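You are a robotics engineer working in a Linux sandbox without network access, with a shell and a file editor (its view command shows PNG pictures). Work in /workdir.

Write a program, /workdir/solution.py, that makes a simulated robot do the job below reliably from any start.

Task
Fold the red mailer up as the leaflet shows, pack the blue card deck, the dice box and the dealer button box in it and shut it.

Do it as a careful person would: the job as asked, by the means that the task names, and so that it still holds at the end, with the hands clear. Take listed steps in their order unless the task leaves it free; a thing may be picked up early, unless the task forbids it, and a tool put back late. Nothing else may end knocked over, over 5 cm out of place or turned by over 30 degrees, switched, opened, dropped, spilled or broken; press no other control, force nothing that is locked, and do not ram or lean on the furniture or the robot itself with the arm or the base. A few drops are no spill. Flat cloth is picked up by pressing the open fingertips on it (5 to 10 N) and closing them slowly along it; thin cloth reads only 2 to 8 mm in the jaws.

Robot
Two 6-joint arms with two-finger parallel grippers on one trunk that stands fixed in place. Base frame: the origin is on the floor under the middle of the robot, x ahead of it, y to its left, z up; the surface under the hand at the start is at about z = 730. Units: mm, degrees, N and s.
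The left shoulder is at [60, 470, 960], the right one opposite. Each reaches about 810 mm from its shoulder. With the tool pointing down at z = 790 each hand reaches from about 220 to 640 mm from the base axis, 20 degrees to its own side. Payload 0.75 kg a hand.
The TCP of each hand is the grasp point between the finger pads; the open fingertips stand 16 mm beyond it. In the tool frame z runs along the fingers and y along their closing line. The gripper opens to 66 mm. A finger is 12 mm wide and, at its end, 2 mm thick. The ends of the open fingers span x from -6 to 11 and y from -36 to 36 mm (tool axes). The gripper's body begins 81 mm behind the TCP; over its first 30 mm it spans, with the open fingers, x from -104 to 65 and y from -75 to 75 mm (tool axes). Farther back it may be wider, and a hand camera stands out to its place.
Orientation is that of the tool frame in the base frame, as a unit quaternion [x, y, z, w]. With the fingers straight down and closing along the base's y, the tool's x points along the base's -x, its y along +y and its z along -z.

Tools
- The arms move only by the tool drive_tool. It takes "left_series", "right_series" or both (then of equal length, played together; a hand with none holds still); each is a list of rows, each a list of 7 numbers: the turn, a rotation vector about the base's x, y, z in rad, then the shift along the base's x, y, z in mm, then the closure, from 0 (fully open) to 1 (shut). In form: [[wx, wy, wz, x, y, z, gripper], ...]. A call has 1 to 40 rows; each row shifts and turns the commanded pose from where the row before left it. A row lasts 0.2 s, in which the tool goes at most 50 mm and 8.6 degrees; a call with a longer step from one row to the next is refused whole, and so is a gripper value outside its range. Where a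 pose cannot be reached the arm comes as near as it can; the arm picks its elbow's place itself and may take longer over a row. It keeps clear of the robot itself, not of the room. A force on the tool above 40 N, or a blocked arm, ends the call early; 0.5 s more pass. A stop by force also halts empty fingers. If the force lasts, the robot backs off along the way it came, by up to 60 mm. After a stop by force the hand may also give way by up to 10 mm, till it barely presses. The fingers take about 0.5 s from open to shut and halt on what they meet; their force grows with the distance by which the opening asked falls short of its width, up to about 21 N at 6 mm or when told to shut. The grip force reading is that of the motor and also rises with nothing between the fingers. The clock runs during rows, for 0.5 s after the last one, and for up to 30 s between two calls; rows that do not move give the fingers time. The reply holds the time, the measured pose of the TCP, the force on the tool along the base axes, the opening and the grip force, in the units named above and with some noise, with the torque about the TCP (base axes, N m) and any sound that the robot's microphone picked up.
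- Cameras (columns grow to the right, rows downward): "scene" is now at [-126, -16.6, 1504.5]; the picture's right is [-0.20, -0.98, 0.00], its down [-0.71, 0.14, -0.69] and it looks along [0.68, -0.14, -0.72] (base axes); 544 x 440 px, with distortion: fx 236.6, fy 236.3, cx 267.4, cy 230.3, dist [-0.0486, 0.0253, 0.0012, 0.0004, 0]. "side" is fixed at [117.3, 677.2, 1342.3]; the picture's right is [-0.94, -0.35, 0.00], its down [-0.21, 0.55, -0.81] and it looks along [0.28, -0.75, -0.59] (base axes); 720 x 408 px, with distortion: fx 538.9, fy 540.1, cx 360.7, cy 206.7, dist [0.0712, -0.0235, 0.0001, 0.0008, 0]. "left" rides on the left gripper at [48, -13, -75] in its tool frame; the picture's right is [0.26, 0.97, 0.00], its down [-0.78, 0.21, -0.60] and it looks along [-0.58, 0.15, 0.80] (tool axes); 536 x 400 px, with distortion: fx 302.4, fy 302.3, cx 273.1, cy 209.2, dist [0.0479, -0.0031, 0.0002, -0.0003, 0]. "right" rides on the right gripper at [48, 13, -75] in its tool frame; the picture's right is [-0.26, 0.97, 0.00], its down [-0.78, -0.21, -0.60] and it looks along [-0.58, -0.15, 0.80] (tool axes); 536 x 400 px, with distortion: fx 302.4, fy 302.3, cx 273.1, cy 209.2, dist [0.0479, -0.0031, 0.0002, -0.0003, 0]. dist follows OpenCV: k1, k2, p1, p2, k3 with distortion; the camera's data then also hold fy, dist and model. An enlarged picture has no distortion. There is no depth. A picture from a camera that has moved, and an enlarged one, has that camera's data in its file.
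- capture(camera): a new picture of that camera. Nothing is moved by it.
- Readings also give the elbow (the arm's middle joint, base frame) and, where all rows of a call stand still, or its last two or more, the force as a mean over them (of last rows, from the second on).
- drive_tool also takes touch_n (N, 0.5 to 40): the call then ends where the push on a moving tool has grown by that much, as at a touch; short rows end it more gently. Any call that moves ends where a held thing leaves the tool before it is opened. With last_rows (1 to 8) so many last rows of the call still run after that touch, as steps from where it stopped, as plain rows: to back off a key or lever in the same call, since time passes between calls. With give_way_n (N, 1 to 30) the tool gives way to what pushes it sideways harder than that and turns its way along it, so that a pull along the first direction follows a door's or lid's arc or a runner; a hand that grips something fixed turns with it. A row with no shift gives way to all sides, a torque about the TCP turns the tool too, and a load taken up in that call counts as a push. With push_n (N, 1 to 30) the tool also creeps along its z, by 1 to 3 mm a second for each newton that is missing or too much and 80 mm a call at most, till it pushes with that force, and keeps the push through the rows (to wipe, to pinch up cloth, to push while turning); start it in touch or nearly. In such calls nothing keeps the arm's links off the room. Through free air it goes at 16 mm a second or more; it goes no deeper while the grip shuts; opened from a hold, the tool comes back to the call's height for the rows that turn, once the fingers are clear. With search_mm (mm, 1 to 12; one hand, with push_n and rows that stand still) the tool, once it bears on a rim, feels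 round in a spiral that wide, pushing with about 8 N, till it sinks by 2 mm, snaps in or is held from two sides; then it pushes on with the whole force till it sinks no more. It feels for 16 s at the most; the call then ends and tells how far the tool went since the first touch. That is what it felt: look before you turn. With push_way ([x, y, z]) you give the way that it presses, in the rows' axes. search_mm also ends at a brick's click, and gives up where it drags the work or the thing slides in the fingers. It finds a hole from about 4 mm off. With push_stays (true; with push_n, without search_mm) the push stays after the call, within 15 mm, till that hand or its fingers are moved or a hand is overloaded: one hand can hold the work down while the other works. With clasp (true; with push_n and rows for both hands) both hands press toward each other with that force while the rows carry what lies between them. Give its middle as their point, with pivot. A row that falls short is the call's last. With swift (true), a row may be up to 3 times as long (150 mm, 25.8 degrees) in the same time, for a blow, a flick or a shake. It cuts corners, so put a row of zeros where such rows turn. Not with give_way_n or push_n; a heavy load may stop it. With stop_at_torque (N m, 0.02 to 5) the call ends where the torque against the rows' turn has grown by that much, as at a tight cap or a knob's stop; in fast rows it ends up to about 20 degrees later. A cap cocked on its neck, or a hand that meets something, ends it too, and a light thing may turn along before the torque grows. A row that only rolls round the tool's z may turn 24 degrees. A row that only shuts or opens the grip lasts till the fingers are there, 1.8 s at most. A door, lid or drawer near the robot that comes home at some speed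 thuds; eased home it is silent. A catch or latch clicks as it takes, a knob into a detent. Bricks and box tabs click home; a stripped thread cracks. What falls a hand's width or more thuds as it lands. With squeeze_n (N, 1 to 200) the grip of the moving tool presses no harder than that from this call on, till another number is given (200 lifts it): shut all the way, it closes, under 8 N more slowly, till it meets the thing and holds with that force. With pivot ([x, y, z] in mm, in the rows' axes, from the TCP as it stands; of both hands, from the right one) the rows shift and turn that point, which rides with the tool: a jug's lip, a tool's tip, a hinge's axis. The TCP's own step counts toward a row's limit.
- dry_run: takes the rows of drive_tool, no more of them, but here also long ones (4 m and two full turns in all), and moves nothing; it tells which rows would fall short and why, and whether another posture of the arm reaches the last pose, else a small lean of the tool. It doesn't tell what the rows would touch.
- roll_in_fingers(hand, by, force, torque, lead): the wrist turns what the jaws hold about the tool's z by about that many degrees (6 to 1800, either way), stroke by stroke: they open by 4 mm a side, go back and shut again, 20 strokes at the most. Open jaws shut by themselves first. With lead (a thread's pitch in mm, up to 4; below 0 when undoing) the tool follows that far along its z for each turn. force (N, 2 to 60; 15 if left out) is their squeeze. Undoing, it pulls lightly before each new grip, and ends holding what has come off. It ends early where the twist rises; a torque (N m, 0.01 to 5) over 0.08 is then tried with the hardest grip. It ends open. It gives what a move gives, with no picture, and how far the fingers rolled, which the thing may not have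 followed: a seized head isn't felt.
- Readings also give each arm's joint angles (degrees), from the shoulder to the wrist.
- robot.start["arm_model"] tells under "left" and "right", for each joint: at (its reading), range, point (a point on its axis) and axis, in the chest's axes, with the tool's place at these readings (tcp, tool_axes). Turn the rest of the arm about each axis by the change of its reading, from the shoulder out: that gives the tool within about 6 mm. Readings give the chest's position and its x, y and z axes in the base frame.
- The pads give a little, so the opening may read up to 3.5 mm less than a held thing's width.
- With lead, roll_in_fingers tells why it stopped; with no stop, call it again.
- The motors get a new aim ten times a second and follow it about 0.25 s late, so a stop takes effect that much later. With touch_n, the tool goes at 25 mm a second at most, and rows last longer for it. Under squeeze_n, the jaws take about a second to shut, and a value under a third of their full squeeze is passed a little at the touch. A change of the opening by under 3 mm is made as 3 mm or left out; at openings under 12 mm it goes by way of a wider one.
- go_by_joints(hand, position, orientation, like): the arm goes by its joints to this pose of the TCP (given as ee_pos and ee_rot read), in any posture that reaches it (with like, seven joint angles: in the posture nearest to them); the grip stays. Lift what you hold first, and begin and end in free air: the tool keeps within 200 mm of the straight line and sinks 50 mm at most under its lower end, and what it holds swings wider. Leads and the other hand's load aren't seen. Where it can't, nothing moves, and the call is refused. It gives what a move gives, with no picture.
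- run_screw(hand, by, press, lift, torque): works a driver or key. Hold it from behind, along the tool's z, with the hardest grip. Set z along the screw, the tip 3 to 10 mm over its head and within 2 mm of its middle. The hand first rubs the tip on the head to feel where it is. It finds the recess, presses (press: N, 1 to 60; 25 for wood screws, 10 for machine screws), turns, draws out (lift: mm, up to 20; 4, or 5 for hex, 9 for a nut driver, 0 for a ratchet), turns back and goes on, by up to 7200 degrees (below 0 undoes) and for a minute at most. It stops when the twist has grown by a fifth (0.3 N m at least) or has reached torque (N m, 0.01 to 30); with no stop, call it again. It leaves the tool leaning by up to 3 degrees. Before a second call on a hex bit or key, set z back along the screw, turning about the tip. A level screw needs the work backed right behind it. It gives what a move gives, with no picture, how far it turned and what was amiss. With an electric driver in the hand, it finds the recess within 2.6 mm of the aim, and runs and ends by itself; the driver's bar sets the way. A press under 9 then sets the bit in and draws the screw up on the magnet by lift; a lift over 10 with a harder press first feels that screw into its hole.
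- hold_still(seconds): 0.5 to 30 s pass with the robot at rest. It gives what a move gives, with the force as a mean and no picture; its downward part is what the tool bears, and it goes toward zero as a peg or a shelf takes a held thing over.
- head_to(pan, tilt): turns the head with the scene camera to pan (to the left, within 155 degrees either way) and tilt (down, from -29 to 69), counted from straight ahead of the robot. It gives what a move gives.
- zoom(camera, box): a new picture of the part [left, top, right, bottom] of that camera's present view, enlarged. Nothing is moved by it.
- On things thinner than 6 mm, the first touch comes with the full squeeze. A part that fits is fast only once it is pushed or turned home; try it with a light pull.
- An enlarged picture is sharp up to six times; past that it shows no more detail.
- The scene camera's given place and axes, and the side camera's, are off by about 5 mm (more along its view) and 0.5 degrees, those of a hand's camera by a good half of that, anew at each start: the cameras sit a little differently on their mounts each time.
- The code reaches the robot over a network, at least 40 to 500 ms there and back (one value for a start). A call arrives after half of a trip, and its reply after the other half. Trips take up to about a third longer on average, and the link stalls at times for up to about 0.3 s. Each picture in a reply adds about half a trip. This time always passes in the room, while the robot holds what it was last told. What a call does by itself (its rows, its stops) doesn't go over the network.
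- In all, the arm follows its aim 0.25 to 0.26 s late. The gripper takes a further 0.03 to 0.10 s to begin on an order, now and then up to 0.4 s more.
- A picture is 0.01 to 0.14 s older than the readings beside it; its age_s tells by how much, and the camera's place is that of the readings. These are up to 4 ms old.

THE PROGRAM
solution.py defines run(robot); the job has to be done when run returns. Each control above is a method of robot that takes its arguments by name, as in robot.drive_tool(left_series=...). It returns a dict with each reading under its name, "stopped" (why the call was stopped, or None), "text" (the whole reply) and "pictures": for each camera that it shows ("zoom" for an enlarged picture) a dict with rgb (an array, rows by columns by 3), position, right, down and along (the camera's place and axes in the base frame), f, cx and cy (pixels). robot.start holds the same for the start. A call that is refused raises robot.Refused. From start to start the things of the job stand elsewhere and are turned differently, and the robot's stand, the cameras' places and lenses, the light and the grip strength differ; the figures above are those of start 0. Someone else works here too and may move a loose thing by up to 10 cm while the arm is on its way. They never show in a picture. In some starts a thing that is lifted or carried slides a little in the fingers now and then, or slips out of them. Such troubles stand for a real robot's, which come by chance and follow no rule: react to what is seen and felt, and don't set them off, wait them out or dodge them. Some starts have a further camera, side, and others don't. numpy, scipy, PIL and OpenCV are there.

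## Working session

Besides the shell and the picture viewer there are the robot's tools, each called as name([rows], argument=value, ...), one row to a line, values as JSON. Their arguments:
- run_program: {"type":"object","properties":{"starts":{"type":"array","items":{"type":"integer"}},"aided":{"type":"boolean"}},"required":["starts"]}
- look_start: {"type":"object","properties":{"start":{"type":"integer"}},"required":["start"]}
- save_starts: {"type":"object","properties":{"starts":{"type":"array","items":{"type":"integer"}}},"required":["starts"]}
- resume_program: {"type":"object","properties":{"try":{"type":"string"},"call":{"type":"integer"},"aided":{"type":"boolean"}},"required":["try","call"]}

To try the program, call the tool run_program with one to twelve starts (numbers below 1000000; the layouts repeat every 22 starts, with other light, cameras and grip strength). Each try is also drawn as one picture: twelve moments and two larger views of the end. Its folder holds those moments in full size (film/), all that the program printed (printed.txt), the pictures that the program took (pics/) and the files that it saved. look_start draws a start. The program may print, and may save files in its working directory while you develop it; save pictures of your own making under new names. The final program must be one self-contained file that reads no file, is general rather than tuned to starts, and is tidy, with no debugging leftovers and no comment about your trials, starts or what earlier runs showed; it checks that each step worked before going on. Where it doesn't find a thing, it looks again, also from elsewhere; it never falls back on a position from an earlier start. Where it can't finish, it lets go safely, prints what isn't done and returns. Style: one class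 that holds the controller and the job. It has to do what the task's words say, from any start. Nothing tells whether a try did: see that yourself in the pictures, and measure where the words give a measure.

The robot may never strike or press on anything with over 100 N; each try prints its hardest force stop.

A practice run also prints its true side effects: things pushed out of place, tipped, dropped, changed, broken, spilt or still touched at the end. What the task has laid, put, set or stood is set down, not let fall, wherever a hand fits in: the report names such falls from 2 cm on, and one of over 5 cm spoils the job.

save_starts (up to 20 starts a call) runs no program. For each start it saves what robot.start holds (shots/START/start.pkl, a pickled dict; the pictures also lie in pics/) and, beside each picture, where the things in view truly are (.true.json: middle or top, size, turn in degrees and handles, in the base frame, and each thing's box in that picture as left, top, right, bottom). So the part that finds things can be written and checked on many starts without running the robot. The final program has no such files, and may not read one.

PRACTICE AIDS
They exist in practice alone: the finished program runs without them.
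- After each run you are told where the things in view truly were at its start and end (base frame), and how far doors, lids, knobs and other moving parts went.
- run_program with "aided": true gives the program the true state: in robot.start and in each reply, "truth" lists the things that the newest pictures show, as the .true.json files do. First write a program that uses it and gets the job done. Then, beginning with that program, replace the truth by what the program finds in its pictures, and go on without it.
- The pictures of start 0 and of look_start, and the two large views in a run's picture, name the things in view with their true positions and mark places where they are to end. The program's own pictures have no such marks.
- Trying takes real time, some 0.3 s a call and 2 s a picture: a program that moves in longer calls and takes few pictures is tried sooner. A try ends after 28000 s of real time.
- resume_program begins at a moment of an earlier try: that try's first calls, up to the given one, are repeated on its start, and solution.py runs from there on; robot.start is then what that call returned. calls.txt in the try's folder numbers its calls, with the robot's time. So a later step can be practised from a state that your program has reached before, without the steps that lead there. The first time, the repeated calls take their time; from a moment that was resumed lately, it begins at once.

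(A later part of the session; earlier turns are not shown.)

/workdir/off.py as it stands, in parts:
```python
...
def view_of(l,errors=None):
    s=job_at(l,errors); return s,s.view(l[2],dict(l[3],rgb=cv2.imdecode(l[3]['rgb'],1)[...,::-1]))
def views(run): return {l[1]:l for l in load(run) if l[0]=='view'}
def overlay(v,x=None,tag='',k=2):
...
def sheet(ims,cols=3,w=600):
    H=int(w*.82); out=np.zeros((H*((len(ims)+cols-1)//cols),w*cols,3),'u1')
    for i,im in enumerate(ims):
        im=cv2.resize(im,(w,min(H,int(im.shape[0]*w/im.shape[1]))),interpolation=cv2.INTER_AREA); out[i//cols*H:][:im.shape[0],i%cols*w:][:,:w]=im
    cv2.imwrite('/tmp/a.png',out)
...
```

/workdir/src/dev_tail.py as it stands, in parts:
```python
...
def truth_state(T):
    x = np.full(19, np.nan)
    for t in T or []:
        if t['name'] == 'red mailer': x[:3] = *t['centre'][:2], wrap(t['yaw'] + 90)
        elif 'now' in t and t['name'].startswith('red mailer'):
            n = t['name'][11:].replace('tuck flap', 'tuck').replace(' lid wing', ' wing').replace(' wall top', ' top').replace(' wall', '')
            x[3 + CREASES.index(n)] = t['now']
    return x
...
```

```bash
cd /workdir && cat src/d_job.py src/e_fold.py
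```

```text
    # ---- Handling the things

    def grasp_bearing(self, name, place):
        """Of the ways to take a thing across its width, the one with the least turn that leaves the fingers room."""
        def cost(bearing):
            tips = place[:2] + np.outer((34, -34), rot_z(np.radians(bearing))[:2, 1])
            gaps = [(np.abs((tips - at[:2]) @ rot_z(np.radians(at[2]))[:2, :2]) - np.divide(THINGS[other][:2], 2)).max(1)
                    for other, at in self.things.items() if other != name]
            return abs(bearing) + 20 * max(0, 12 - np.min(gaps))

        return min(wrap(place[2] + np.array([0, symmetry(name)]), 180), key=cost)

    def grasp_pose(self, place, height, grip, short=0, force=0):
        """The waypoint with the fingertips round a thing at `place` (x, y, bearing), `height` over the table.

        The fingers lean along the thing where the arm's reach or the lid call for that."""
        M = rot_z(np.radians(place[2]))
        R = M @ frame(lean(self.slant, 0), (0, 1, 0))
        return np.array([*place[:2], TABLE + height]) - M[:, 0] * short - R[:, 2] * TIP, R, grip, force

    def holds(self, hand, name):
        return -5 < self.width(hand) - THINGS[name][1] < 2

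    def grasp(self, name, hand, place, rest, wide):
        """From just over a thing that lies `rest` above the table, grips and lifts it; tells if it is held."""
        def over(height, grip):
            return self.grasp_pose(place, rest + height, grip)

        self.goto({hand: [over(27, wide)]}, 1.5, speed=8)
        self.move({hand: [over(4, wide)]}, speed=6)
        if self.miss(hand)[2] > 6:
            return False
        self.exits[hand] = [over(4, 1)] + [over(4, wide)] * 3 + [over(45, wide)]
        self.move({hand: [over(4, 1)]}, rest=3)
        self.move({hand: [over(20, 1)]}, speed=8)
        return self.holds(hand, name)

    def pick(self, name, hand):
        """Takes a thing from the table, looking at it on the way down; tells if it is held."""
        wide = max(0, 1 - (THINGS[name][1] + 22) / OPENING)
        place = np.r_[self.things[name][:2], self.grasp_bearing(name, self.things[name])]
        for height, span, tolerance in ((105, 25, 5), (42, 10, 2)):
            self.goto({hand: [self.grasp_pose(place, height, wide, height * np.radians(self.slant + 14))]}, tolerance)
            seen = match_thing(self.capture(hand), name, np.r_[place[:2], TABLE + THINGS[name][2]], span)
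            if seen is None:
                return False
            off = np.r_[seen[:2] - place[:2], wrap(seen[2] - place[2], symmetry(name))]
            if np.abs(off).max() > span:
                return False
            place = place + off
        return self.grasp(name, hand, place, 0, wide)

    def carry(self, name, hand, path, tolerance=6, speed=20):
        """Moves a held thing; if it has slipped out, the attempt ends."""
        self.goto({hand: path}, tolerance, speed=speed)
        if not self.holds(hand, name):
            self.exits[hand] = [(self.aim[hand][0] + 20 * UP, self.aim[hand][1], None, 0)]
            raise InterruptedError

    def set_aside(self, name):
        """Sets a thing down out of the way of the folding."""
        for other in THINGS:
            if other == name or other not in self.things:
                self.find_thing(other)
        x, y, _ = self.things[name]
        if x > 505 and not -310 < y < 360:
            return True
        hand = 'left' if y > 0 else 'right'
        self.slant = np.interp(np.hypot(x - 60, abs(y) - 470), [430, 520], [0, 16])
        if self.pick(name, hand):
            others = [place[:2] for other, place in self.things.items() if other != name]
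            slots = [np.array([540, SIDE[hand] * y, 0]) for y in range(400 if hand == 'left' else 345, 580, 20)]
            slot = max(slots, key=lambda slot: min(100, *(np.linalg.norm(slot[:2] - other) for other in others)))
            p, R = self.aim[hand]
            self.exits[hand] = [self.grasp_pose(slot, *step) for step in ((36, 1), (4, 1), (4, 0), (4, 0), (4, 0), (45, 0))]
            self.carry(name, hand, [(p + 16 * UP, R, 1, 0), self.exits[hand][0]])
            self.move({hand: [self.grasp_pose(slot, 4, 1)]}, speed=6, rest=1)
            del self.exits[hand][:2]
        self.release(hand)
        return False

    # ---- Moving the mailer

    def slide_track(self, goal, count):
        """Poses that lead the blank to the goal and keep its far edge off the leaflet."""
        def extent(heading):
            return (EDGE_AT @ rot_z(np.radians(heading))[0]).max()
        track = np.linspace(self.state[:3], goal, count)
        limit = np.maximum(FAR_LIMIT, self.state[0] + extent(self.state[2]) - 3 * np.arange(count))
        track[:, 0] = np.minimum(track[:, 0], limit - [extent(heading) for heading in track[:, 2]])
        return track

    def press_ways(self, track):
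        """For each hand, the way of a spot on the blank that it can follow all along the track; None if there is none."""
        inland = cv2.erode(AREAS.max(0), np.ones((41, 41), 'u1'))
        spots = np.array([(u, v, 0) for u in range(-100, 300, 20) for v in range(-210, 211, 20)
                          if inland[v + 320, u + 320] and not (abs(u) < 70 and 75 < abs(v) < 108)])
        ways = np.array([spots @ rot_z(np.radians(a)).T + [x, y, TABLE] for x, y, a in track])
        fits = [(ways[..., 0] > 243).all(0) & (np.linalg.norm(ways[..., :2] - [60, 470 * s], axis=2) < 590).all(0)
                for s in SIDE.values()]
        apart = (ways[:, :, None, 1] - ways[:, None, :, 1]).min(0)
        cost = np.linalg.norm((spots[:, None] + spots) / 2 - [60, 0, 0], axis=2) + 2 * np.abs(apart - 200)
        cost[~(fits[0][:, None] & fits[1] & (apart > 145))] = np.inf
        if cost.min() < np.inf:
            return {h: ways[:, k] for h, k in zip(SIDE, np.unravel_index(cost.argmin(), cost.shape))}

    def slide(self, ways):
        """Both hands press on the flat blank with their shut fingertips and lead it along their ways."""
        def press(hand, k, height, force=0, pull=0):
            way, s = ways[hand], SIDE[hand]
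            R = frame(lean(np.interp(np.linalg.norm(way[k, :2] - [60, 470 * s]), [420, 590], [8, 18]), -85 * s), (0, 1, 0))
            ahead = way[min(k + 1, len(way) - 1)] - way[max(k - 1, 0)]
            return way[k] + UP * height - R[:, 2] * TIP, R, 1, pull * ahead / (np.linalg.norm(ahead) + 0.5) - force * UP

        unmoved = self.hover({h: [press(h, 0, 80), press(h, 0, 15)] for h in SIDE})
        if unmoved:
            self.move({h: [press(h, 0, 4), press(h, 0, 3, 18)] for h in SIDE}, speed=5)
            self.move({h: [press(h, k, 3, 18, 6) for k in range(1, len(ways[h]))] for h in SIDE}, speed=50, rest=1)
        self.release(*SIDE)
        return unmoved

    def is_at(self, goal, within=20, turned=8):
        off = np.abs(goal - self.state[:3])
        return off[:2].max() < within and off[2] < turned

    def turn_blank(self):
        """Turns the blank so that its front wall faces the right hand and its lid the left."""
        self.look()
        if self.is_at(CROSSWISE, 14, 7):
            return True
        off = CROSSWISE - self.state[:3]
        off += np.clip(off, -5, 5) * [1, 1, 1.6]
        for farthest, most in ((250, 60), (250, 40), (120, 40), (120, 20), (120, 0), (50, 0)):
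            step = np.r_[off[:2] * min(1, farthest / np.linalg.norm(off[:2])), np.clip(off[2], -most, most)]
            track = self.slide_track(self.state[:3] + step, int((np.linalg.norm(step[:2]) + 2.5 * abs(step[2])) / 8) + 3)
            ways = self.press_ways(track)
            if ways:
                if self.slide(ways):
                    self.state[:3] += (track[-1] - self.state[:3]) * 0.85
                return False
        raise RuntimeError('the blank lies out of reach')

    def carry_box(self, goal):
        """Leads the mailer to the goal by its front wall."""
        def wall(angle, height, grip):
            return self.on('front', {'front': angle}, (-59 - height, -25, 0), (1, 0, 0), (0, 0, -1), grip)

        if self.hover({'right': [wall(85, 105, 0.3)]}):
            angle = max(self.angle('front'), 68)
            self.goto({'right': [wall(angle, 85, 0.3)]})
            self.move({'right': [wall(angle, 42, 0.3)]}, speed=12)
            self.move({'right': [wall(angle, 42, 1)]}, rest=3)
            start, path = self.state[:3].copy(), []
            for t in np.linspace(0, 1, 9)[1:]:
                self.state[:3] = start + (goal - start) * t
                path.append(wall(angle + (90 - angle) * t, 42, 1))
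            self.exits['right'] = [wall(88, 42, 0.4)] * 3 + [wall(88, 100, 0.4)]
            self.move({'right': path}, speed=10, spin=4, rest=1)
            self.expect({'front': 86})
        self.release('right')

    def square_up(self):
        """Turns the mailer back so that its front wall faces the robot."""
        self.look()
        if self.is_at(SQUARE, 12, 5):
            return True
        self.carry_box(SQUARE)
        return False

    # ---- Folding the walls

    def hold_floor(self, hand, u, v, fingers, closing):
        """Pins the floor to the table with the shut fingertips."""
        def over(height, force=0):
            return self.at((u, v, height), fingers, closing, force=force)

        if not self.hover({hand: [over(115)]}):
            raise InterruptedError
        self.goto({hand: [over(15)]})
        self.exits[hand] = [over(4), over(115)]
        self.move({hand: [over(4), over(3, 24)]}, speed=5)

    def gap(self, panel, edge):
        """The room between the table and a panel's edge."""
        return self.spot(panel, (*edge, -CARD / 2))[2]

    def lift_edge(self, hand, panel, edge, bends, push):
        """Raises a flat flap by friction, with the pad of the outer finger pressed on its cut edge, till it is creased."""
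        edge = np.array([*edge, 0.0])
        out = np.sign(edge) * (np.abs(edge) == np.abs(edge).max())
        fingers, closing = -UP - out * np.tan(np.radians(7)), np.abs(out) * [1, -1, 0]

        def pad(place, force=0, T=np.eye(3)):
            return self.at(place, T @ fingers, T @ closing, 0, out @ closing, force)

        flat = self.spot(panel, edge) * [1, 1, 0] + UP / 2
        self.goto({hand: [pad(flat + 7 * out + 90 * UP), pad(flat + 7 * out + 35 * UP)]}, 5, spin=8)
        self.goto({hand: [pad(flat + 7 * out + 8 * UP)]}, 1.2)
        self.move({hand: [pad(flat + 6 * out), pad(flat + 6 * out, 8), pad(flat, 8), pad(flat - out, -push * out - 8 * UP)]},
                  speed=2.5, rest=1)
        path = []
        for part in np.linspace(0, 1, 9)[1:]:
            R, p = fold(self.angles({crease: angle * part for crease, angle in bends.items()}))[panel]
            T = turn(turn_of(R) * (0.9 if panel == 'tuck' else 0.6))
            path.append(pad(R @ (edge - out - UP) + p, -push * R @ out, T))
        self.move({hand: path}, speed=2.5, rest=1)
        loose = R @ (edge + 4 * out) + p
        clear = flat + 9 * out + loose[2] * UP
        self.move({hand: [pad(loose, 0, T), pad(clear, 0, T), pad(clear + 8 * out + 25 * UP)]}, speed=7)
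        self.expect({crease: max(0, 0.45 * angle - 5) for crease, angle in bends.items()})

    def crease_flap(self, hand, panel, edge, bends):
        """Lifts a flap's edge till a finger fits under it, pushing harder each time that the pad slips."""
        for push in (15, 17, 19, 21):
            if self.gap(panel, edge) < 7:
                self.lift_edge(hand, panel, edge, bends, push)
                self.retire(hand)
                self.look({panel: (0, 30)})
        if self.gap(panel, edge) < 7:
            raise InterruptedError

    def end_finger(self, hand, place, tilt, grip=0, force=0):
        """The waypoint for the lower finger at the front wall (the right hand) or at the back wall (the left)."""
        return self.at(place, lean(tilt, 90 + 90 * SIDE[hand]), (1, 0, 0), grip, SIDE[hand], force)

    def sweep(self, hand, strokes, speed):
        """Pushes a panel over, stroke by stroke, making up for what the arm lags, while the other hand braces.

        A stroke lists (panel, angles, point on its underside, tilt, closure, force)."""
        lead, holder = 0.0, OTHER[hand]
        for stroke in strokes:
            path = []
            for panel, angles, point, tilt, grip, force in stroke:
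                R, p = fold(self.angles(angles))[panel]
                place, normal = R @ (*point, -CARD / 2) + p, R[:, 2]
                path.append(self.end_finger(hand, place + lead * normal, tilt, grip, force * normal))
            brace = -0.7 * path[-1][3] * [1, 1, 0] - 24 * UP
            self.move({hand: path, holder: [(*self.aim[holder], None, brace)]}, speed=speed, rest=1)
            lead = np.clip(lead + 0.7 * (place - self.tip(hand, SIDE[hand])) @ normal, -15, 25)

    def fold_front(self):
        """Folds the front wall far over, so that it springs back to upright."""
        self.look({'front': (0, 110), 'left front ear': (-50, 10), 'right front ear': (-50, 10)})
        if self.angle('front') > 83:
            return True
        if self.angle('front') < 4 and not self.is_at(CROSSWISE, 25, 11):
            self.turn_blank()
            return False
        self.hold_floor('left', 4, -28, lean(38, 175), (0, 1, 0))
        self.crease_flap('right', 'front', (-126.4, 30), {'front': 36})

        def key(angle, force=4.8):
            tilt = np.interp(angle, [35, 55, 95, 150], [52, 50, 40, 28])
            return 'front', {'front': angle}, (-114, 42), tilt, np.interp(angle, [55, 95], [0, 0.5]), force

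        def place(angle, out=0, up=0):
            _, angles, point, tilt, grip, _ = key(angle)
            return self.end_finger('right', self.spot('front', (*point, -CARD / 2), angles) + [-out, 0, up], tilt, grip)

        start = self.angle('front')
        under = max(start / 2, start - 25)
        self.move({'right': [place(under, 35, 70), place(under, 32, 30)]})
        self.goto({'right': [place(under, 27, 1)]}, 2)
        self.move({'right': [place(under)]}, speed=5)
        self.sweep('right', [[key(angle)] for angle in (20, 35, 55, 75, 95, 115, 135, 150, 160, 164) if angle > start], 6)
        self.move({'right': [place(130), place(105), place(70), place(70, 35, 70)],
                   'left': [(*self.aim['left'], None, 24)]}, speed=10)
        self.release(*SIDE)
        self.expect({'front': 86, 'left front ear': -32, 'right front ear': -32})
        return False

    def raise_lid(self):
        """Scoops up the tuck flap and carries lid and back wall up with it."""
        self.crease_flap('left', 'tuck', (303, 0), {'lid': 3, 'tuck': 40})
        low = self.gap('tuck', (303, 0)) / 2

        def key(angle):
            return 'tuck', {'back': angle, 'lid': min(angle, 11), 'tuck': 18}, (275, 0), min(60, 54 + angle / 2), 0, 1.3

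        start = self.angle('back')
        edge = self.spot('tuck', (303, 0, 0))[0]
        self.move({'left': [self.end_finger('left', (edge + 20, 0, low + up), 50) for up in (80, 30)]})
        self.goto({'left': [self.end_finger('left', (edge + 14, 0, low + 1), 52)]}, 2)
        self.move({'left': [self.end_finger('left', (edge - 18, 0, low - 1), 52)]}, speed=6)
        self.sweep('left', [[key(angle) for angle in stroke if angle > start - 5]
                            for stroke in ((2, 6, 12, 25), (40, 55, 70, 85))], 15)
        down = [self.spot('tuck', (275, 0, 0), {'back': back, 'lid': lid, 'tuck': 16})
                for back, lid in ((70, 8), (55, 4), (40, 0), (28, 0))]
        self.move({'left': [self.end_finger('left', place, 60) for place in down + [(320, 0, 110)]]}, speed=20)
        self.expect({'back': 40, 'lid': 0, 'tuck': 12})

    def push_back_wall(self):
        """Pushes the raised back wall far over with the shut fingertips."""
        def key(angle):
            out = np.interp(angle, [38, 60, 75, 90, 110], [90, 60, 30, 0, -8])
            tilt = np.interp(angle, [38, 60, 75, 90, 110, 128, 150], [80, 78, 72, 62, 52, 45, 38])
            force = 264 / (68 + out) * (1 + (angle > 130))
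            return 'lid' if out > 0 else 'back', {'back': angle, 'lid': 0}, (127 + out, 0), tilt, 1, force

        def place(angle, out=0):
            panel, angles, point, tilt, _, _ = key(angle)
            return self.end_finger('left', self.spot(panel, (*point, -CARD / 2), angles) + [out, 0, 0], tilt, 1)

        start = self.angle('back')
        self.move({'left': [place(start, 110), place(start, 32)]})
        strokes = [[key(angle) for angle in stroke if angle > start] for stroke in ((38, 60, 75), (90, 110), (128,), (140,), (150,))]
        self.sweep('left', strokes, 8)
        self.move({'left': [place(130), place(105), place(85), place(75, 75), place(70, 150)],
                   'right': [(*self.aim['right'], None, 24)]}, speed=10)
        self.expect({'back': 72, 'lid': -14, 'tuck': 8, 'left back ear': -10, 'right back ear': -10})

    def fold_back(self):
        """Folds the back wall, with the lid on it, far over, so that it springs back to nearly upright."""
        self.look({'back': (0, 100), 'lid': (-30, 20), 'front': (55, 100)})
        if self.angle('back') > 60:
            return True
        if not self.is_at(CROSSWISE, 25, 11):
            self.carry_box(CROSSWISE)
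            return False
        self.hold_floor('right', -24, 0, -UP, (0, -1, 0))
        self.exits['right'].insert(0, self.at((-24, 0, 3), lean(8, 0), (0, -1, 0), force=20))
        self.move({'right': [self.at((-24, 0, 3), lean(40, 0), (0, -1, 0), force=24)]}, spin=4)
        self.expect({'front': 55})
        if self.angle('back') < 25:
            self.raise_lid()
            self.look({'back': (0, 60), 'lid': (-15, 15)})
        if self.angle('back') >= 25:
            self.push_back_wall()
        self.release(*SIDE)
        self.expect({'front': 74})
        return False

    def push_ear(self, hand, wall):
        """Sweeps an ear far over into the box with the shut fingertips, low down so that its wall doesn't give."""
        s, end, ear = SIDE[hand], 1 if wall == 'back' else -1, f'{hand} {wall} ear'
        keys = np.transpose([(0, 46, -90, 0), (50, 42, -88, 0), (90, 24, -85, 25), (120, 17, -40, 55), (160, 25, -25, 75)]
                            if wall == 'back' else [(-25, 20, -90, 0), (10, 42, -90, 0), (35, 42, -90, 0),
                                                    (70, 32, -95, 30), (110, 26, -125, 70), (160, 27, -152, 90)])
        start, upright = self.angle(ear), max(self.angle(wall), 78)

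        def finger(angle, place=None):
            tilt, toward, roll = (np.interp(angle, keys[0], column) for column in keys[1:])
            slope = np.interp(angle, [min(start, 29), 30, 90, 160], [self.angle(wall), upright, upright, 70])
            if place is None:
                place = self.spot(ear, (end * 81, s * 138, 0), {wall: slope, ear: angle})
            return self.at(place, lean(tilt, toward * s), rot_z(s * np.radians(roll))[:, 1])

        corner = self.spot(ear, (end * 109, s * 151, 0))
        p, R, _, _ = finger(start - 6, (corner[0] + end * 28, s * 138, 24))
        self.goto({hand: [self.at((-10, s * 190, 110), lean(25, -90 * s), (0, 1, 0)), (p - 60 * R[:, 2], R, 1, 0)]}, 8)
        self.goto({hand: [(p, R, 1, 0)]}, 5)
        self.move({hand: [finger(angle) for angle in np.linspace(start - 6, 162, 10)]}, speed=9, rest=1)
        p, R = self.aim[hand]
        p = p + self.point((-end * 10, 0, 0)) - self.point((0, 0, 0))
        self.move({hand: [(p - 15 * R[:, 2], R, 1, 0), (p + 90 * UP, R, 1, 0)]}, speed=15)
        self.expect({ear: 85})

    def pin_floor(self, hand):
        self.hold_floor(hand, 0, 34 * SIDE[hand], lean(24, -90 * SIDE[hand]), (-SIDE[hand], 0, 0))

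    def fold_ears(self):
        self.look({'front': (55, 95), **{f'{hand} {wall} ear': (-45, 110) for hand in SIDE for wall in ('front', 'back')}})
        for hand in SIDE:
            walls = [wall for wall in ('front', 'back') if self.angle(f'{hand} {wall} ear') < 74]
            if walls and not self.is_at(SQUARE):
                self.carry_box(SQUARE)
            elif walls:
                self.pin_floor(OTHER[hand])
                for wall in walls:
                    self.push_ear(hand, wall)
                self.release(hand, OTHER[hand])
            if walls:
                return False
        return True
```

```bash
cd /workdir && cat src/z_end.py src/dev_tail.py mk.py fin.py lg.py rs.sh sub.py; ls runs | tail -8; ls old
```

```text
    # ---- The job

    def plan(self):
        """The steps. Each looks at how things stand, tells if it is done, and if not, makes one attempt."""
        return [('finding the mailer', self.calibrate),
                *((f'setting the {name} aside', partial(self.set_aside, name)) for name in THINGS),
                ('turning the blank', self.turn_blank),
                ('the front wall', self.fold_front),
                ('the back wall', self.fold_back),
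                ('turning the mailer back', self.square_up),
                ('the ears', self.fold_ears),
                *((f'the {hand} wall', partial(self.roll_side, hand)) for hand in ('right', 'left')),
                *((f'packing the {name}', partial(self.pack, name)) for name in THINGS),
                ('the wings and the tuck flap', self.fold_flaps),
                ('shutting the lid', self.shut_lid)]

    def let_go(self):
        for hand in sorted(SIDE, key=lambda hand: hand in self.exits):
            for _ in range(3):
                try:
                    self.release(hand)
                    break
                except InterruptedError:
                    continue

    def persist(self, step):
        for self.attempt in range(10):
            try:
                if step():
                    return
            except InterruptedError:
                self.let_go()
        raise RuntimeError('no attempt worked')

    def work(self):
        plan = self.plan()
        for k, (_, step) in enumerate(plan):
            try:
                self.persist(step)
            except RuntimeError as trouble:
                self.let_go()
                print(f'Stopped: {trouble}. Not done: ' + ', '.join(name for name, _ in plan[k:]) + '.')
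                return
        print('The mailer is folded, packed and shut.')


def run(robot):
    Packer(robot).work()


# ======== development only
import pickle, time, sys, traceback
np.set_printoptions(precision=1, suppress=True, linewidth=220)
SHORT = [''.join(w[0].upper() for w in c.split()) if ' ' in c else {'front':'F','back':'B','lid':'LID','tuck':'TK'}[c] for c in CREASES]
def truth_state(T):
    x = np.full(19, np.nan)
    for t in T or []:
        if t['name'] == 'red mailer': x[:3] = *t['centre'][:2], wrap(t['yaw'] + 90)
        elif 'now' in t and t['name'].startswith('red mailer'):
            n = t['name'][11:].replace('tuck flap', 'tuck').replace(' lid wing', ' wing').replace(' wall top', ' top').replace(' wall', '')
            x[3 + CREASES.index(n)] = t['now']
    return x
class Spy:
    def __init__(s, robot, job):
        s.r, s.job, s.start, s.Refused, s.calls, s.truth, s.pics = robot, job, robot.start, robot.Refused, 0, robot.start.get('truth'), 0
    def call(s, name, **k):
        s.calls += 1
        try: r = getattr(s.r, name)(**k)
        except s.Refused as e:
            s.job.say('  !! refused', name, str(e)[:200]); raise
        s.truth = r.get('truth', s.truth)
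        if name == 'drive_tool':
            extra = [l for l in r['text'].split('\n') if l.strip() and not l.startswith(('clock', 'left_', 'right_', 'chest', 'head pan', 'stops so far')) and 'joints allow' not in l]
            if extra: s.job.say('  !!', s.calls, sys._getframe(4).f_code.co_name, sys._getframe(4).f_lineno, str(extra)[:260])
        return r
    def drive_tool(s, **k): return s.call('drive_tool', **k)
    def capture(s, **k): return s.call('capture', **k)
    def zoom(s, **k): return s.call('zoom', **k)
    def head_to(s, **k): return s.call('head_to', **k)
    def hold_still(s, **k): return s.call('hold_still', **k)
class Dev(Packer):
    def __init__(s, robot):
        s.log, s.t0 = [], time.time()
        super().__init__(Spy(robot, s))
    def say(s, *a): print(*a, file=open('say.txt', 'a'))
    def snapshot(s, full=False): return pickle.dumps({k: v for k, v in s.__dict__.items() if k not in ('robot', 'now', 'log', 't0') and (full or k != 'leaflet')})
    def view(s, camera, picture):
        s.log.append(('view', s.robot.calls, camera, dict(picture, rgb=cv2.imencode('.png', picture['rgb'][..., ::-1])[1]), s.snapshot(), {k: v for k, v in s.now.items() if k not in ('pictures', 'truth', 'arm_model')}, s.robot.truth))
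        return super().view(camera, picture)
    def move(s, paths, *a, **k):
        try: return super().move(paths, *a, **k)
        finally: s.note(paths)
    def note(s, paths):
        x = truth_state(s.robot.truth)
        f = sys._getframe(2); f = [g for g in (f, f.f_back, f.f_back.f_back) if g.f_code.co_name not in ('goto', 'hover')][0]
        s.log.append(('move', s.robot.calls, f.f_code.co_name, f.f_lineno, s.now['clock'], x, s.state.copy(), {h: (s.tip(h), s.miss(h) @ rot_z(np.radians(s.state[2])), np.array(s.now[h + '_wrist_force']), s.width(h), np.degrees(s.joints(h)), h in paths) for h in SIDE}, {t['name']: (s.local(np.array(t['centre'])), t['yaw'], t['tilt']) for t in s.robot.truth or [] if t['name'] in THINGS}))
    def show(s, tag):
        x = truth_state(s.robot.truth); d = s.state - x
        s.say(f'{s.robot.calls:4d} t{s.now["clock"]:.0f} {tag}', s.state[:3], 'err', d[:3], ' '.join(f'{n}={a:.0f}' + (f'({e:+.0f})' if abs(e) > 2.5 else '') for n, a, e in zip(SHORT, s.state[3:], d[3:]) if abs(a) > 1 or abs(e) > 2.5))
    def settle(s, *a):
        r = super().settle(*a); s.shares = getattr(s, 'shares', []) + [round(float(r[1]), 2)]; return r
    def look(s, *a, **k):
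        s.shares = []
        try: return super().look(*a, **k)
        finally: s.show(f'look {sys._getframe(1).f_code.co_name} {s.shares}')
    def sighting(s, v):
        r = super().sighting(v)
        if not r: s.say('no sighting', v['camera'], s.robot.calls)
        return r
    def solve_errors(s, sightings):
        r = super().solve_errors(sightings)
        for c, e in s.errors.items(): s.say(c, *((np.degrees(e[:12]), e[12:18], np.degrees(e[18:])) if c in SIDE else (e[:3], np.degrees(e[3:]))))
        s.say('blank', r, s.state[:3], 'true', truth_state(s.robot.truth)[:3])
        return r
    def find_thing(s, name):
        r = super().find_thing(name); t = [t for t in s.robot.truth or [] if t['name'] == name]
        s.say(s.robot.calls, 'found', name, r, t and (t[0]['centre'], t[0]['yaw'], t[0]['tilt'])); return r
    def seen_in_box(s, name):
        r = super().seen_in_box(name); t = [t for t in s.robot.truth or [] if t['name'] == name]
        s.say(s.robot.calls, 'in box', name, r, t and (s.local(np.array(t[0]['centre'])), t[0]['yaw'], t[0]['tilt'])); return r
    def lay_in(s, name, hand, ahead):
        s.say(s.robot.calls, 'ahead', round(float(ahead), 1)); return super().lay_in(name, hand, ahead)
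    def work(s):
        plan = s.plan(); first = 0
        if RESUME:
            first, s.robot.calls, blob = RESUME; s.__dict__.update(pickle.loads(blob))
        try:
            for k, (name, step) in list(enumerate(plan))[first:LAST]:
                s.log.append(('stage', s.robot.calls, k, s.snapshot(True), s.now['clock'])); s.say(f'== {k} {name} call {s.robot.calls} real {time.time() - s.t0:.0f}')
                s.persist(step)
            s.log.append(('stage', s.robot.calls, k + 1, s.snapshot(True), s.now['clock'])); s.say(f'== END call {s.robot.calls} real {time.time() - s.t0:.0f}')
        except Exception:
            s.say('FAILED', traceback.format_exc()[-500:]); print('FAILED', k, traceback.format_exc().split('\n')[-2])
        pickle.dump(s.log, open('log.pkl', 'wb'))
def run(robot):
    Dev(robot).work()
"""mk.py final | mk.py dev [LAST] | mk.py RUN STAGE [LAST]"""
import sys,pickle,glob
a=sys.argv[1:]; text=''.join(open(f).read() for f in sorted(glob.glob('src/?_*.py')))
if a[0]!='final':
    res=None
    if a[0]!='dev':
        l=[l for l in pickle.load(open(f'runs/{a[0]}/log.pkl','rb')) if l[0]=='stage' and l[2]==int(a[1])][0]; res=(l[2],l[1],l[3]); print('call',l[1],'clock',l[4]); a=a[1:]
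    text+=f'\nRESUME={res!r}\nLAST={int(a[1]) if len(a)>1 else None}\n'+open('src/dev_tail.py').read()
open('solution.py','w').write(text)
"""fin.py RUNPREFIX : last true angles, attempts per stage, stops"""
from off import *
import re
for d in sorted(glob.glob(f'runs/{sys.argv[1]}_start*')):
    L=load(d[5:]); x=np.full(19,np.nan)
    for l in L:
        if l[0]=='move': x=np.where(np.isfinite(l[5]),l[5],x)
    st=[l[1] for l in L if l[0]=='stage']
    print(d[5:],'calls/stage',np.diff(st).tolist())
    if np.isfinite(x[0]): print('   ',' '.join(f'{n}={v:.0f}' for n,v in zip(SHORT,x[3:])))
    for t in open(d+'/say.txt'):
        if ('!!' in t and 'click' not in t and 'held thing' not in t) or 'Error' in t: print('   ',re.sub(' +',' ',t.strip())[:150])
"""lg.py RUN FIRST LAST [creases]"""
from off import *
a,b=int(sys.argv[2]),int(sys.argv[3]); want=sys.argv[4].split(',') if len(sys.argv)>4 else None
I=lambda v:','.join(f'{x:.0f}' for x in v); last=None; box=None
for l in load(sys.argv[1]):
    if l[0]!='move': continue
    x=l[5]; last=x.copy() if last is None else last
    if a<=l[1]<=b:
        o=f'{l[1]} {l[2]}'
        if np.isfinite(x[0]) and (box is None or np.abs(x[:3]-box).max()>1.5): o+=f' box {I(x[:3])}'; box=x[:3]
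        o+=' '+' '.join(f'{n}={v:.0f}' for n,v,w in zip(SHORT,x[3:],last[3:]) if np.isfinite(v) and ((n in want) if want else not abs(v-w)<2))
        for h,(tip,miss,F,w,q,moved) in l[7].items():
            if moved: o+=f' | {h[0]} {I(tip)} m {I(miss)} F {I(F@rot_z(np.radians(l[6][2])))} w{w:.0f}'
        if len(l)>8 and len(sys.argv)>5: o+=''.join(f' [{n[:4]} {I(p)} y{y:.0f} t{t}]' for n,(p,y,t) in l[8].items() if n.startswith(sys.argv[5]))
        print(o)
    last=np.where(np.isfinite(x),x,last)
#!/bin/bash
# rs.sh RUN [FIRSTCALL] : short report
awk -v f=${2:-0} '{n=$1; if($1=="!!")n=$2; if(n+0>=f || $1=="==" || $1=="FAILED" || /Error/) print}' runs/$1/say.txt | grep -v -e '^left \[' -e '^right \[' -e '^scene \[' -e found -e 'look hover' -e '^blank' -e '^  File' | sed -e 's/ look / /' -e 's/\[ */[/g' -e 's/  */ /g' -e 's/approached as far as the arm can//' | cut -c1-200
import glob
def sub(a,b):
    hits=[p for p in glob.glob('/workdir/src/*.py') if a in open(p).read()]
    assert len(hits)==1 and open(hits[0]).read().count(a)==1,(hits,a)
    t=open(hits[0]).read(); open(hits[0],'w').write(t.replace(a,b))
def put(name,text):
    """replace the method/function `name` by text"""
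    import re
    for p in glob.glob('/workdir/src/?_*.py'):
        t=open(p).read(); m=re.search(r'^( {0,4})def '+name+r'\(',t,re.M)
        if m:
            e=re.search(r'\n+(?=^ {0,%d}\S)|\n*\Z'%len(m[1]),t[m.end():],re.M); end=m.end()+e.start()
            open(p,'w').write(t[:m.start()]+text.strip('\n')+t[end:]); return
    raise KeyError(name)
059_start15
059_start2
059_start3
059_start7
059_start9
060_start7
061_start7
062_start7
e1.py
e10.py
e11.py
e12.py
e13.py
e14.py
e15.py
e16.py
e17.py
e18.py
e19.py
e2.py
e20.py
e21.py
e22.py
e23.py
e24.py
e25.py
e26.py
e27.py
e28.py
e29.py
e3.py
e30.py
e31.py
e32.py
e33.py
e34.py
e35.py
e36.py
e37.py
e38.py
e39.py
e4.py
e5.py
e6.py
e7.py
e8.py
e9.py
lib0.py
mock_old.py
src_057
src_059
```

```bash
cd /workdir && for s in 0 2 3 7 9 12 14 15; do echo "--- $s"; grep -A40 '== 15' runs/059_start$s/say.txt | grep -e look -e '!!' | sed -e 's/ look / /' -e 's/\[ */[/g' -e 's/  */ /g' | sed -E 's/ (L|R)(FE|BE|O|T|I)=[-0-9]+(\([-+0-9]+\))?//g' | cut -c1-190; done; ./rs.sh 062_start7 | sed -E 's/ (L|R)(FE|BE|O|T|I)=[-0-9]+(\([-+0-9]+\))?//g'
```

```text
--- 0
 506 t1276 look_at_lid [0.89] [362.9 -0.8 0.1] err [1.9 -0.8 0.1] F=91 B=89 LID=-3 TK=48 LW=95 RW=95(+3)
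 509 t1288 hover [0.89] [362.8 -0.9 0.2] err [1.8 -0.9 0.2] F=91 B=89 LID=-3 TK=48 LW=95 RW=95
 519 t1319 shut_lid [0.57, 0.57] [364.5 -0.2 0. ] err [1.5 -1.2 0. ] F=91 B=89 LID=49(+3) TK=55(+6) LW=95 RW=172
 535 t1365 look_at_lid [0.85] [379. -9.7 -6.3] err [2. -0.7 -0.3] F=90 B=89 LID=93 TK=84(-5) LW=93 RW=91(-12)
--- 2
 461 t1044 look_at_lid [0.89] [368.6 3.5 0.4] err [1.6 -1.5 -0.6] F=89 B=89 LID=-2 TK=58 LW=93 RW=93
 464 t1055 hover [0.88] [368.7 3.5 0.4] err [1.7 -1.5 -0.6] F=89 B=89 LID=-2 TK=58 LW=93 RW=95
 479 t1084 shut_lid [0.55, 0.52, 0.57, 0.57] [370.7 4.3 0.1] err [1.7 -1.7 -0.9] F=89 B=89 LID=49 TK=60(+5) LW=93 RW=172
 494 t1127 look_at_lid [0.84] [384.6 -6.3 -5.3] err [1.6 -2.3 -0.3] F=89 B=89 LID=91 TK=83(-7) LW=93 RW=95(-8)
--- 3
 423 t970 look_at_lid [0.86] [378.2 -8.8 3.9] err [5.2 -4.8 -0.1] F=89 B=89 LID=-7(+3) TK=56 LW=92 RW=93
 426 t980 hover [0.86] [378.1 -8.9 4. ] err [5.1 -4.9 -0. ] F=89 B=89 LID=-7 TK=56 LW=93 RW=93
 437 t999 look_at_lid [0.88] [358.9 -2.1 -0.2] err [4.9 -5.1 -0.2] F=90 B=89 LID=-7 TK=56 LW=92 RW=93
 440 t1010 hover [0.87] [359. -2. -0.2] err [5. -5. -0.2] F=90 B=89 LID=-8 TK=57 LW=92 RW=94
 450 t1038 shut_lid [0.56, 0.57] [362.1 -1.8 -0.4] err [5.1 -4.8 -0.4] F=91 B=89 LID=48 TK=75(+18) LW=90 RW=172
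 466 t1080 look_at_lid [0.86] [377.7 -10.8 -6.1] err [4.7 -4.8 -0.1] F=89 B=89 LID=90 TK=84(-5) LW=93 RW=95(-8)
--- 7
 457 t1068 look_at_lid [0.84] [367.4 2.9 -0.3] err [2.4 0.9 0.7] F=89 B=89 LID=-9 TK=57 LW=92 RW=93
 460 t1080 hover [0.84] [366.9 3. -0.2] err [1.9 1. 0.8] F=89 B=89 LID=-9 TK=58 LW=92 RW=93
 470 t1109 shut_lid [0.55, 0.55] [371.3 4.9 -1.2] err [2.3 0.9 0.8] F=89 B=89 LID=48 TK=71(+14) LW=91 RW=172
 484 t1150 look_at_lid [0.83] [388. -4.7 -6.7] err [2. 1.3 0.3] F=89 B=89 LID=92 TK=83(-5) LW=93 RW=92(-12)
--- 9
 448 t1036 look_at_lid [0.83] [373.7 -0. -1.2] err [-3.3 1. 0.8] F=89 B=89 TK=55 LW=96 RW=93
 451 t1048 hover [0.87] [373.7 -0.1 -1.3] err [-3.3 0.9 0.7] F=89 B=89 TK=55 LW=96 RW=94
 461 t1077 shut_lid [0.56, 0.56] [376.1 0.9 -1.7] err [-3.9 0.9 0.3] F=89 B=89 LID=47 TK=64(+9) LW=95 RW=172
 475 t1118 look_at_lid [0.82] [391.6 -8.6 -6.1] err [-3.4 1.4 0.9] F=89 B=89 LID=93 TK=82(-7) LW=93 RW=92(-11)
--- 12
 489 t1168 look_at_lid [0.83] [364.6 4.9 0.8] err [-0.4 -2.1 -0.2] F=89 B=89 LID=-2 TK=56 LW=95 RW=92
 492 t1179 hover [0.85] [364.7 4.7 0.9] err [-0.3 -2.3 -0.1] F=89 B=89 LID=-2 TK=56 LW=95 RW=92
 502 t1208 shut_lid [0.57, 0.56] [368.2 6.6 0. ] err [0.2 -2.4 0. ] F=89 B=89 LID=47 TK=74(+17) LW=95 RW=172
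 517 t1249 look_at_lid [0.84] [384.5 0.1 -4.5] err [0.5 -1.9 -0.5] F=89 B=89 LID=92 TK=84(-5) LW=93 RW=92(-11)
--- 14
 449 t984 look_at_lid [0.84] [360.9 3.9 1.8] err [-0.1 -0.1 -0.2] F=89 B=89 LID=-10 TK=54 LW=93 RW=93
 452 t996 hover [0.86] [360.9 3.9 1.9] err [-0.1 -0.1 -0.1] F=89 B=89 LID=-10 TK=55 LW=93 RW=93
 462 t1024 shut_lid [0.56, 0.55] [364.5 7.4 0.8] err [-0.5 -0.6 -0.2] F=89 B=89 LID=48 TK=63(+6) LW=89(-3) RW=172
 478 t1065 look_at_lid [0.83] [380.3 -0.2 -5.1] err [-0.7 -0.2 -0.1] F=89 B=89 LID=93 TK=83(-5) LW=93 RW=92(-11)
--- 15
 424 t974 look_at_lid [0.86] [365.1 8.4 0.4] err [0.1 -1.6 0.4] F=89 B=89 LID=-10 TK=57 LW=93 RW=94
 427 t986 hover [0.76] [365. 8.6 0.4] err [0. -1.4 0.4] F=89 B=89 LID=-10 TK=58 LW=93 RW=94
 441 t1014 shut_lid [0.53, 0.54, 0.57, 0.56] [367.1 10.4 -0.4] err [0.1 -0.6 -0.4] F=89 B=89 LID=51(+6) TK=44(-13) LW=93 RW=172
 456 t1058 look_at_lid [0.84] [379.7 3.6 -4.7] err [-0.3 -1.4 0.3] F=89 B=89 LID=93 TK=83(-5) LW=93 RW=93(-10)
== 15 shutting the lid call 454 real 0
 457 t1067 look_at_lid [0.83] [367.1 2.9 -0.3] err [2.1 0.9 0.7] F=89 B=89 LID=-9 TK=57 LW=92 RW=93
 474 t1107 shut_lid [0.54, 0.54, 0.58, 0.58] [370. 5.4 -0.8] err [2. 1.4 0.2] F=89 B=89 LID=55(+8) TK=33(-24) LW=92 RW=158(+
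 488 t1151 look_at_lid [0.84] [372.7 4.3 -2.9] err [1.7 1.3 0.1] F=89 B=89 LID=93 TK=84(-5) LW=93 RW=95(-4)
== END call 489 real 115
```

```bash
cd /workdir && cat off.py; python lg.py 062_start7 454 600 LID,TK,RW,LW,F
```

```text
"""Offline tools: replay of logged views."""
import glob,pickle,sys,time
RESUME=LAST=None
exec(compile(''.join(open(f).read() for f in sorted(glob.glob('/workdir/src/?_*.py')))+open('/workdir/src/dev_tail.py').read(),'solution.py','exec'))
def load(run): return pickle.load(open(f'/workdir/runs/{run}/log.pkl','rb'))
def job_at(l,errors=None):
    s=Packer.__new__(Packer); s.leaflet=None; s.__dict__.update(pickle.loads(l[4])); s.now=l[5]
    if errors is not None: s.errors=errors
    return s
def view_of(l,errors=None):
    s=job_at(l,errors); return s,s.view(l[2],dict(l[3],rgb=cv2.imdecode(l[3]['rgb'],1)[...,::-1]))
def views(run): return {l[1]:l for l in load(run) if l[0]=='view'}
def overlay(v,x=None,tag='',k=2):
    im=v['rgb'].clip(0,255).astype('u1')[...,::-1].copy(); im=cv2.resize(im,None,fx=k,fy=k,interpolation=cv2.INTER_CUBIC)
    c=cv2.resize((v['clear']>.5).astype('u1'),None,fx=k,fy=k,interpolation=cv2.INTER_NEAREST); cv2.drawContours(im,cv2.findContours(c,cv2.RETR_LIST,cv2.CHAIN_APPROX_NONE)[0],-1,(255,120,0),1)
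    if x is not None:
        _,at,_,seen=draw_mailer(v,x); pc,tg,nm,_=match_edges(v,x,1,4); P=lambda p:tuple(np.round(np.clip(p,-9e3,9e3)*k+(k-1)/2).astype(int).tolist())
        for p in project(v,at[seen]): cv2.circle(im,P(p),1,(0,255,255),-1)
        for p in tg: cv2.circle(im,P(p),1,(0,255,0),-1)
    cv2.putText(im,str(tag),(8,28),0,1,(255,255,255),2)
    return im
def sheet(ims,cols=3,w=600):
    H=int(w*.82); out=np.zeros((H*((len(ims)+cols-1)//cols),w*cols,3),'u1')
    for i,im in enumerate(ims):
        im=cv2.resize(im,(w,min(H,int(im.shape[0]*w/im.shape[1]))),interpolation=cv2.INTER_AREA); out[i//cols*H:][:im.shape[0],i%cols*w:][:,:w]=im
    cv2.imwrite('/tmp/a.png',out)
if __name__=='__main__':
    V=views(sys.argv[1]); ims=[]
    for c in sys.argv[2:]:
        l=V[int(c)]; s,v=view_of(l); nxt=[m for m in load(sys.argv[1]) if m[0]=='move' and m[1]>int(c)]
        ims.append(overlay(v,nxt[0][6] if nxt else s.state,c))
    sheet(ims,min(3,len(ims)),600 if len(ims)>2 else 800)
455 look_at_lid box 365,2,-1 F=90 LID=-10 TK=58 LW=91 RW=93 | r 58,-250,203 m 3,0,-2 F 3,-1,1 w66
458 retire TK=58 LW=91 RW=93 | r -62,-402,185 m 3,1,1 F 7,1,1 w66
459 hold_front F=90 LID=-10 TK=58 LW=91 RW=93 | l -61,2,105 m -2,2,-0 F -5,9,1 w30
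461 hold_front F=90 LID=-10 | l -57,-0,43 m 2,-0,1 F 2,-0,3 w30
462 hold_front F=90 LID=-10 | l -57,0,41 m 2,0,-0 F -0,4,22 w2
463 lower_lid F=90 RW=93 | r 68,-129,143 m 0,1,1 F -7,-4,2 w66
464 lower_lid F=90 LID=-11 TK=58 RW=128 | r 69,-63,141 m 2,-2,-0 F -7,-5,4 w66
465 lower_lid F=90 LID=-11 TK=58 RW=160 | r 71,-61,142 m 3,-0,0 F -7,-4,3 w13
466 release LID=-11 TK=58 RW=160 | l -69,198,113 m 1,-2,-2 F 5,-6,-5 w30
467 retire F=90 LID=-11 TK=58 LW=91 RW=160 | l -67,396,183 m 1,-1,-1 F -0,-2,-5 w30
468 lower_lid box 368,4,-1 F=90 LID=46 TK=58 LW=91 RW=160 | r 5,-61,112 m 1,0,-3 F 3,2,5 w12
475 tuck_in F=90 LID=47 TK=58 LW=91 RW=160 | l -67,-44,162 m 1,-0,-2 F -2,10,1 w0
476 tuck_in F=90 LID=47 TK=127 LW=91 RW=160 | l -34,-44,102 m 2,0,3 F -9,10,3 w0 | r 5,-63,107 m 1,-2,-7 F -2,-4,5 w12
477 tuck_in box 371,4,-3 F=90 LID=62 TK=132 LW=91 RW=159 | l -38,-42,82 m 5,2,2 F -3,-1,3 w0 | r -2,-64,93 m 5,-3,-3 F 4,-0,6 w12
478 tuck_in F=90 LID=64 TK=106 LW=91 RW=160 | l -73,-44,148 m 1,-0,-2 F 0,-0,-6 w0 | r -3,-64,92 m 4,-3,-4 F 1,2,4 w12
479 shut_lid F=90 LID=64 TK=106 LW=91 RW=160 | l -15,1,137 m 2,1,2 F -6,9,0 w0
480 shut_lid F=90 LID=64 TK=106 LW=91 RW=160 | l -28,1,111 m -0,1,-2 F 2,-2,4 w0
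481 shut_lid F=90 LID=64 TK=106 LW=90 RW=99 | r -3,-171,94 m 4,-1,-1 F 3,2,-8 w18
482 retire F=90 LID=65 TK=106 LW=90 RW=99 | r -64,-406,183 m 2,-2,-1 F 7,-1,1 w18
483 shut_lid F=89 LID=91 TK=88 LW=90 RW=99 | l -39,5,62 m -1,5,-11 F 0,-0,8 w0
484 release F=89 LID=91 TK=88 LW=90 RW=99 | l -37,-0,132 m -0,-0,-2 F 0,-2,-5 w0
485 retire F=89 LID=91 LW=90 RW=99 | l -75,394,184 m 0,-0,0 F 7,-2,-0 w0
486 look_at_lid F=89 LID=91 TK=88 RW=99 | r 58,-252,203 m 3,-2,-2 F 2,-1,2 w66
489 retire LW=90 RW=99 | r -48,-408,184 m 4,-0,0 F 6,2,1 w66
```

```bash
cd /workdir && python - <<'E'
from off import *
V=views('062_start7'); print(sorted(V))
ims=[]
for c in (469,):
    l=V[c]; s,v=view_of(l); x=truth_state(l[6]); print(x, s.state, s.slack)
    x=np.where(np.isfinite(x),x,s.state); x[:3]=[370,5.4,-.8]
    ims.append(overlay(v,x,c)); ims.append(np.dstack([(v['card']*255).astype('u1')]*3))
sheet(ims,2,800)
E
```

```text
[456, 457, 460, 469, 470, 471, 472, 473, 474, 487, 488]
[368.    4.   -1.   90.3  91.1  46.   57.6   nan   nan  90.6   nan  93.9   nan  89.5   nan 159.8  89.6  91.4  88. ] [367.1   2.9  -0.2  89.3  89.   50.4  57.4  90.   90.   91.7  90.1  87.   93.   90.   90.  158.   90.1  87.   93. ] [0.1 0.1 3.  8.  0.1 0.1 8.  0.1 0.1 0.1 0.1 0.1 3.  0.1 0.1 0.1]
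```

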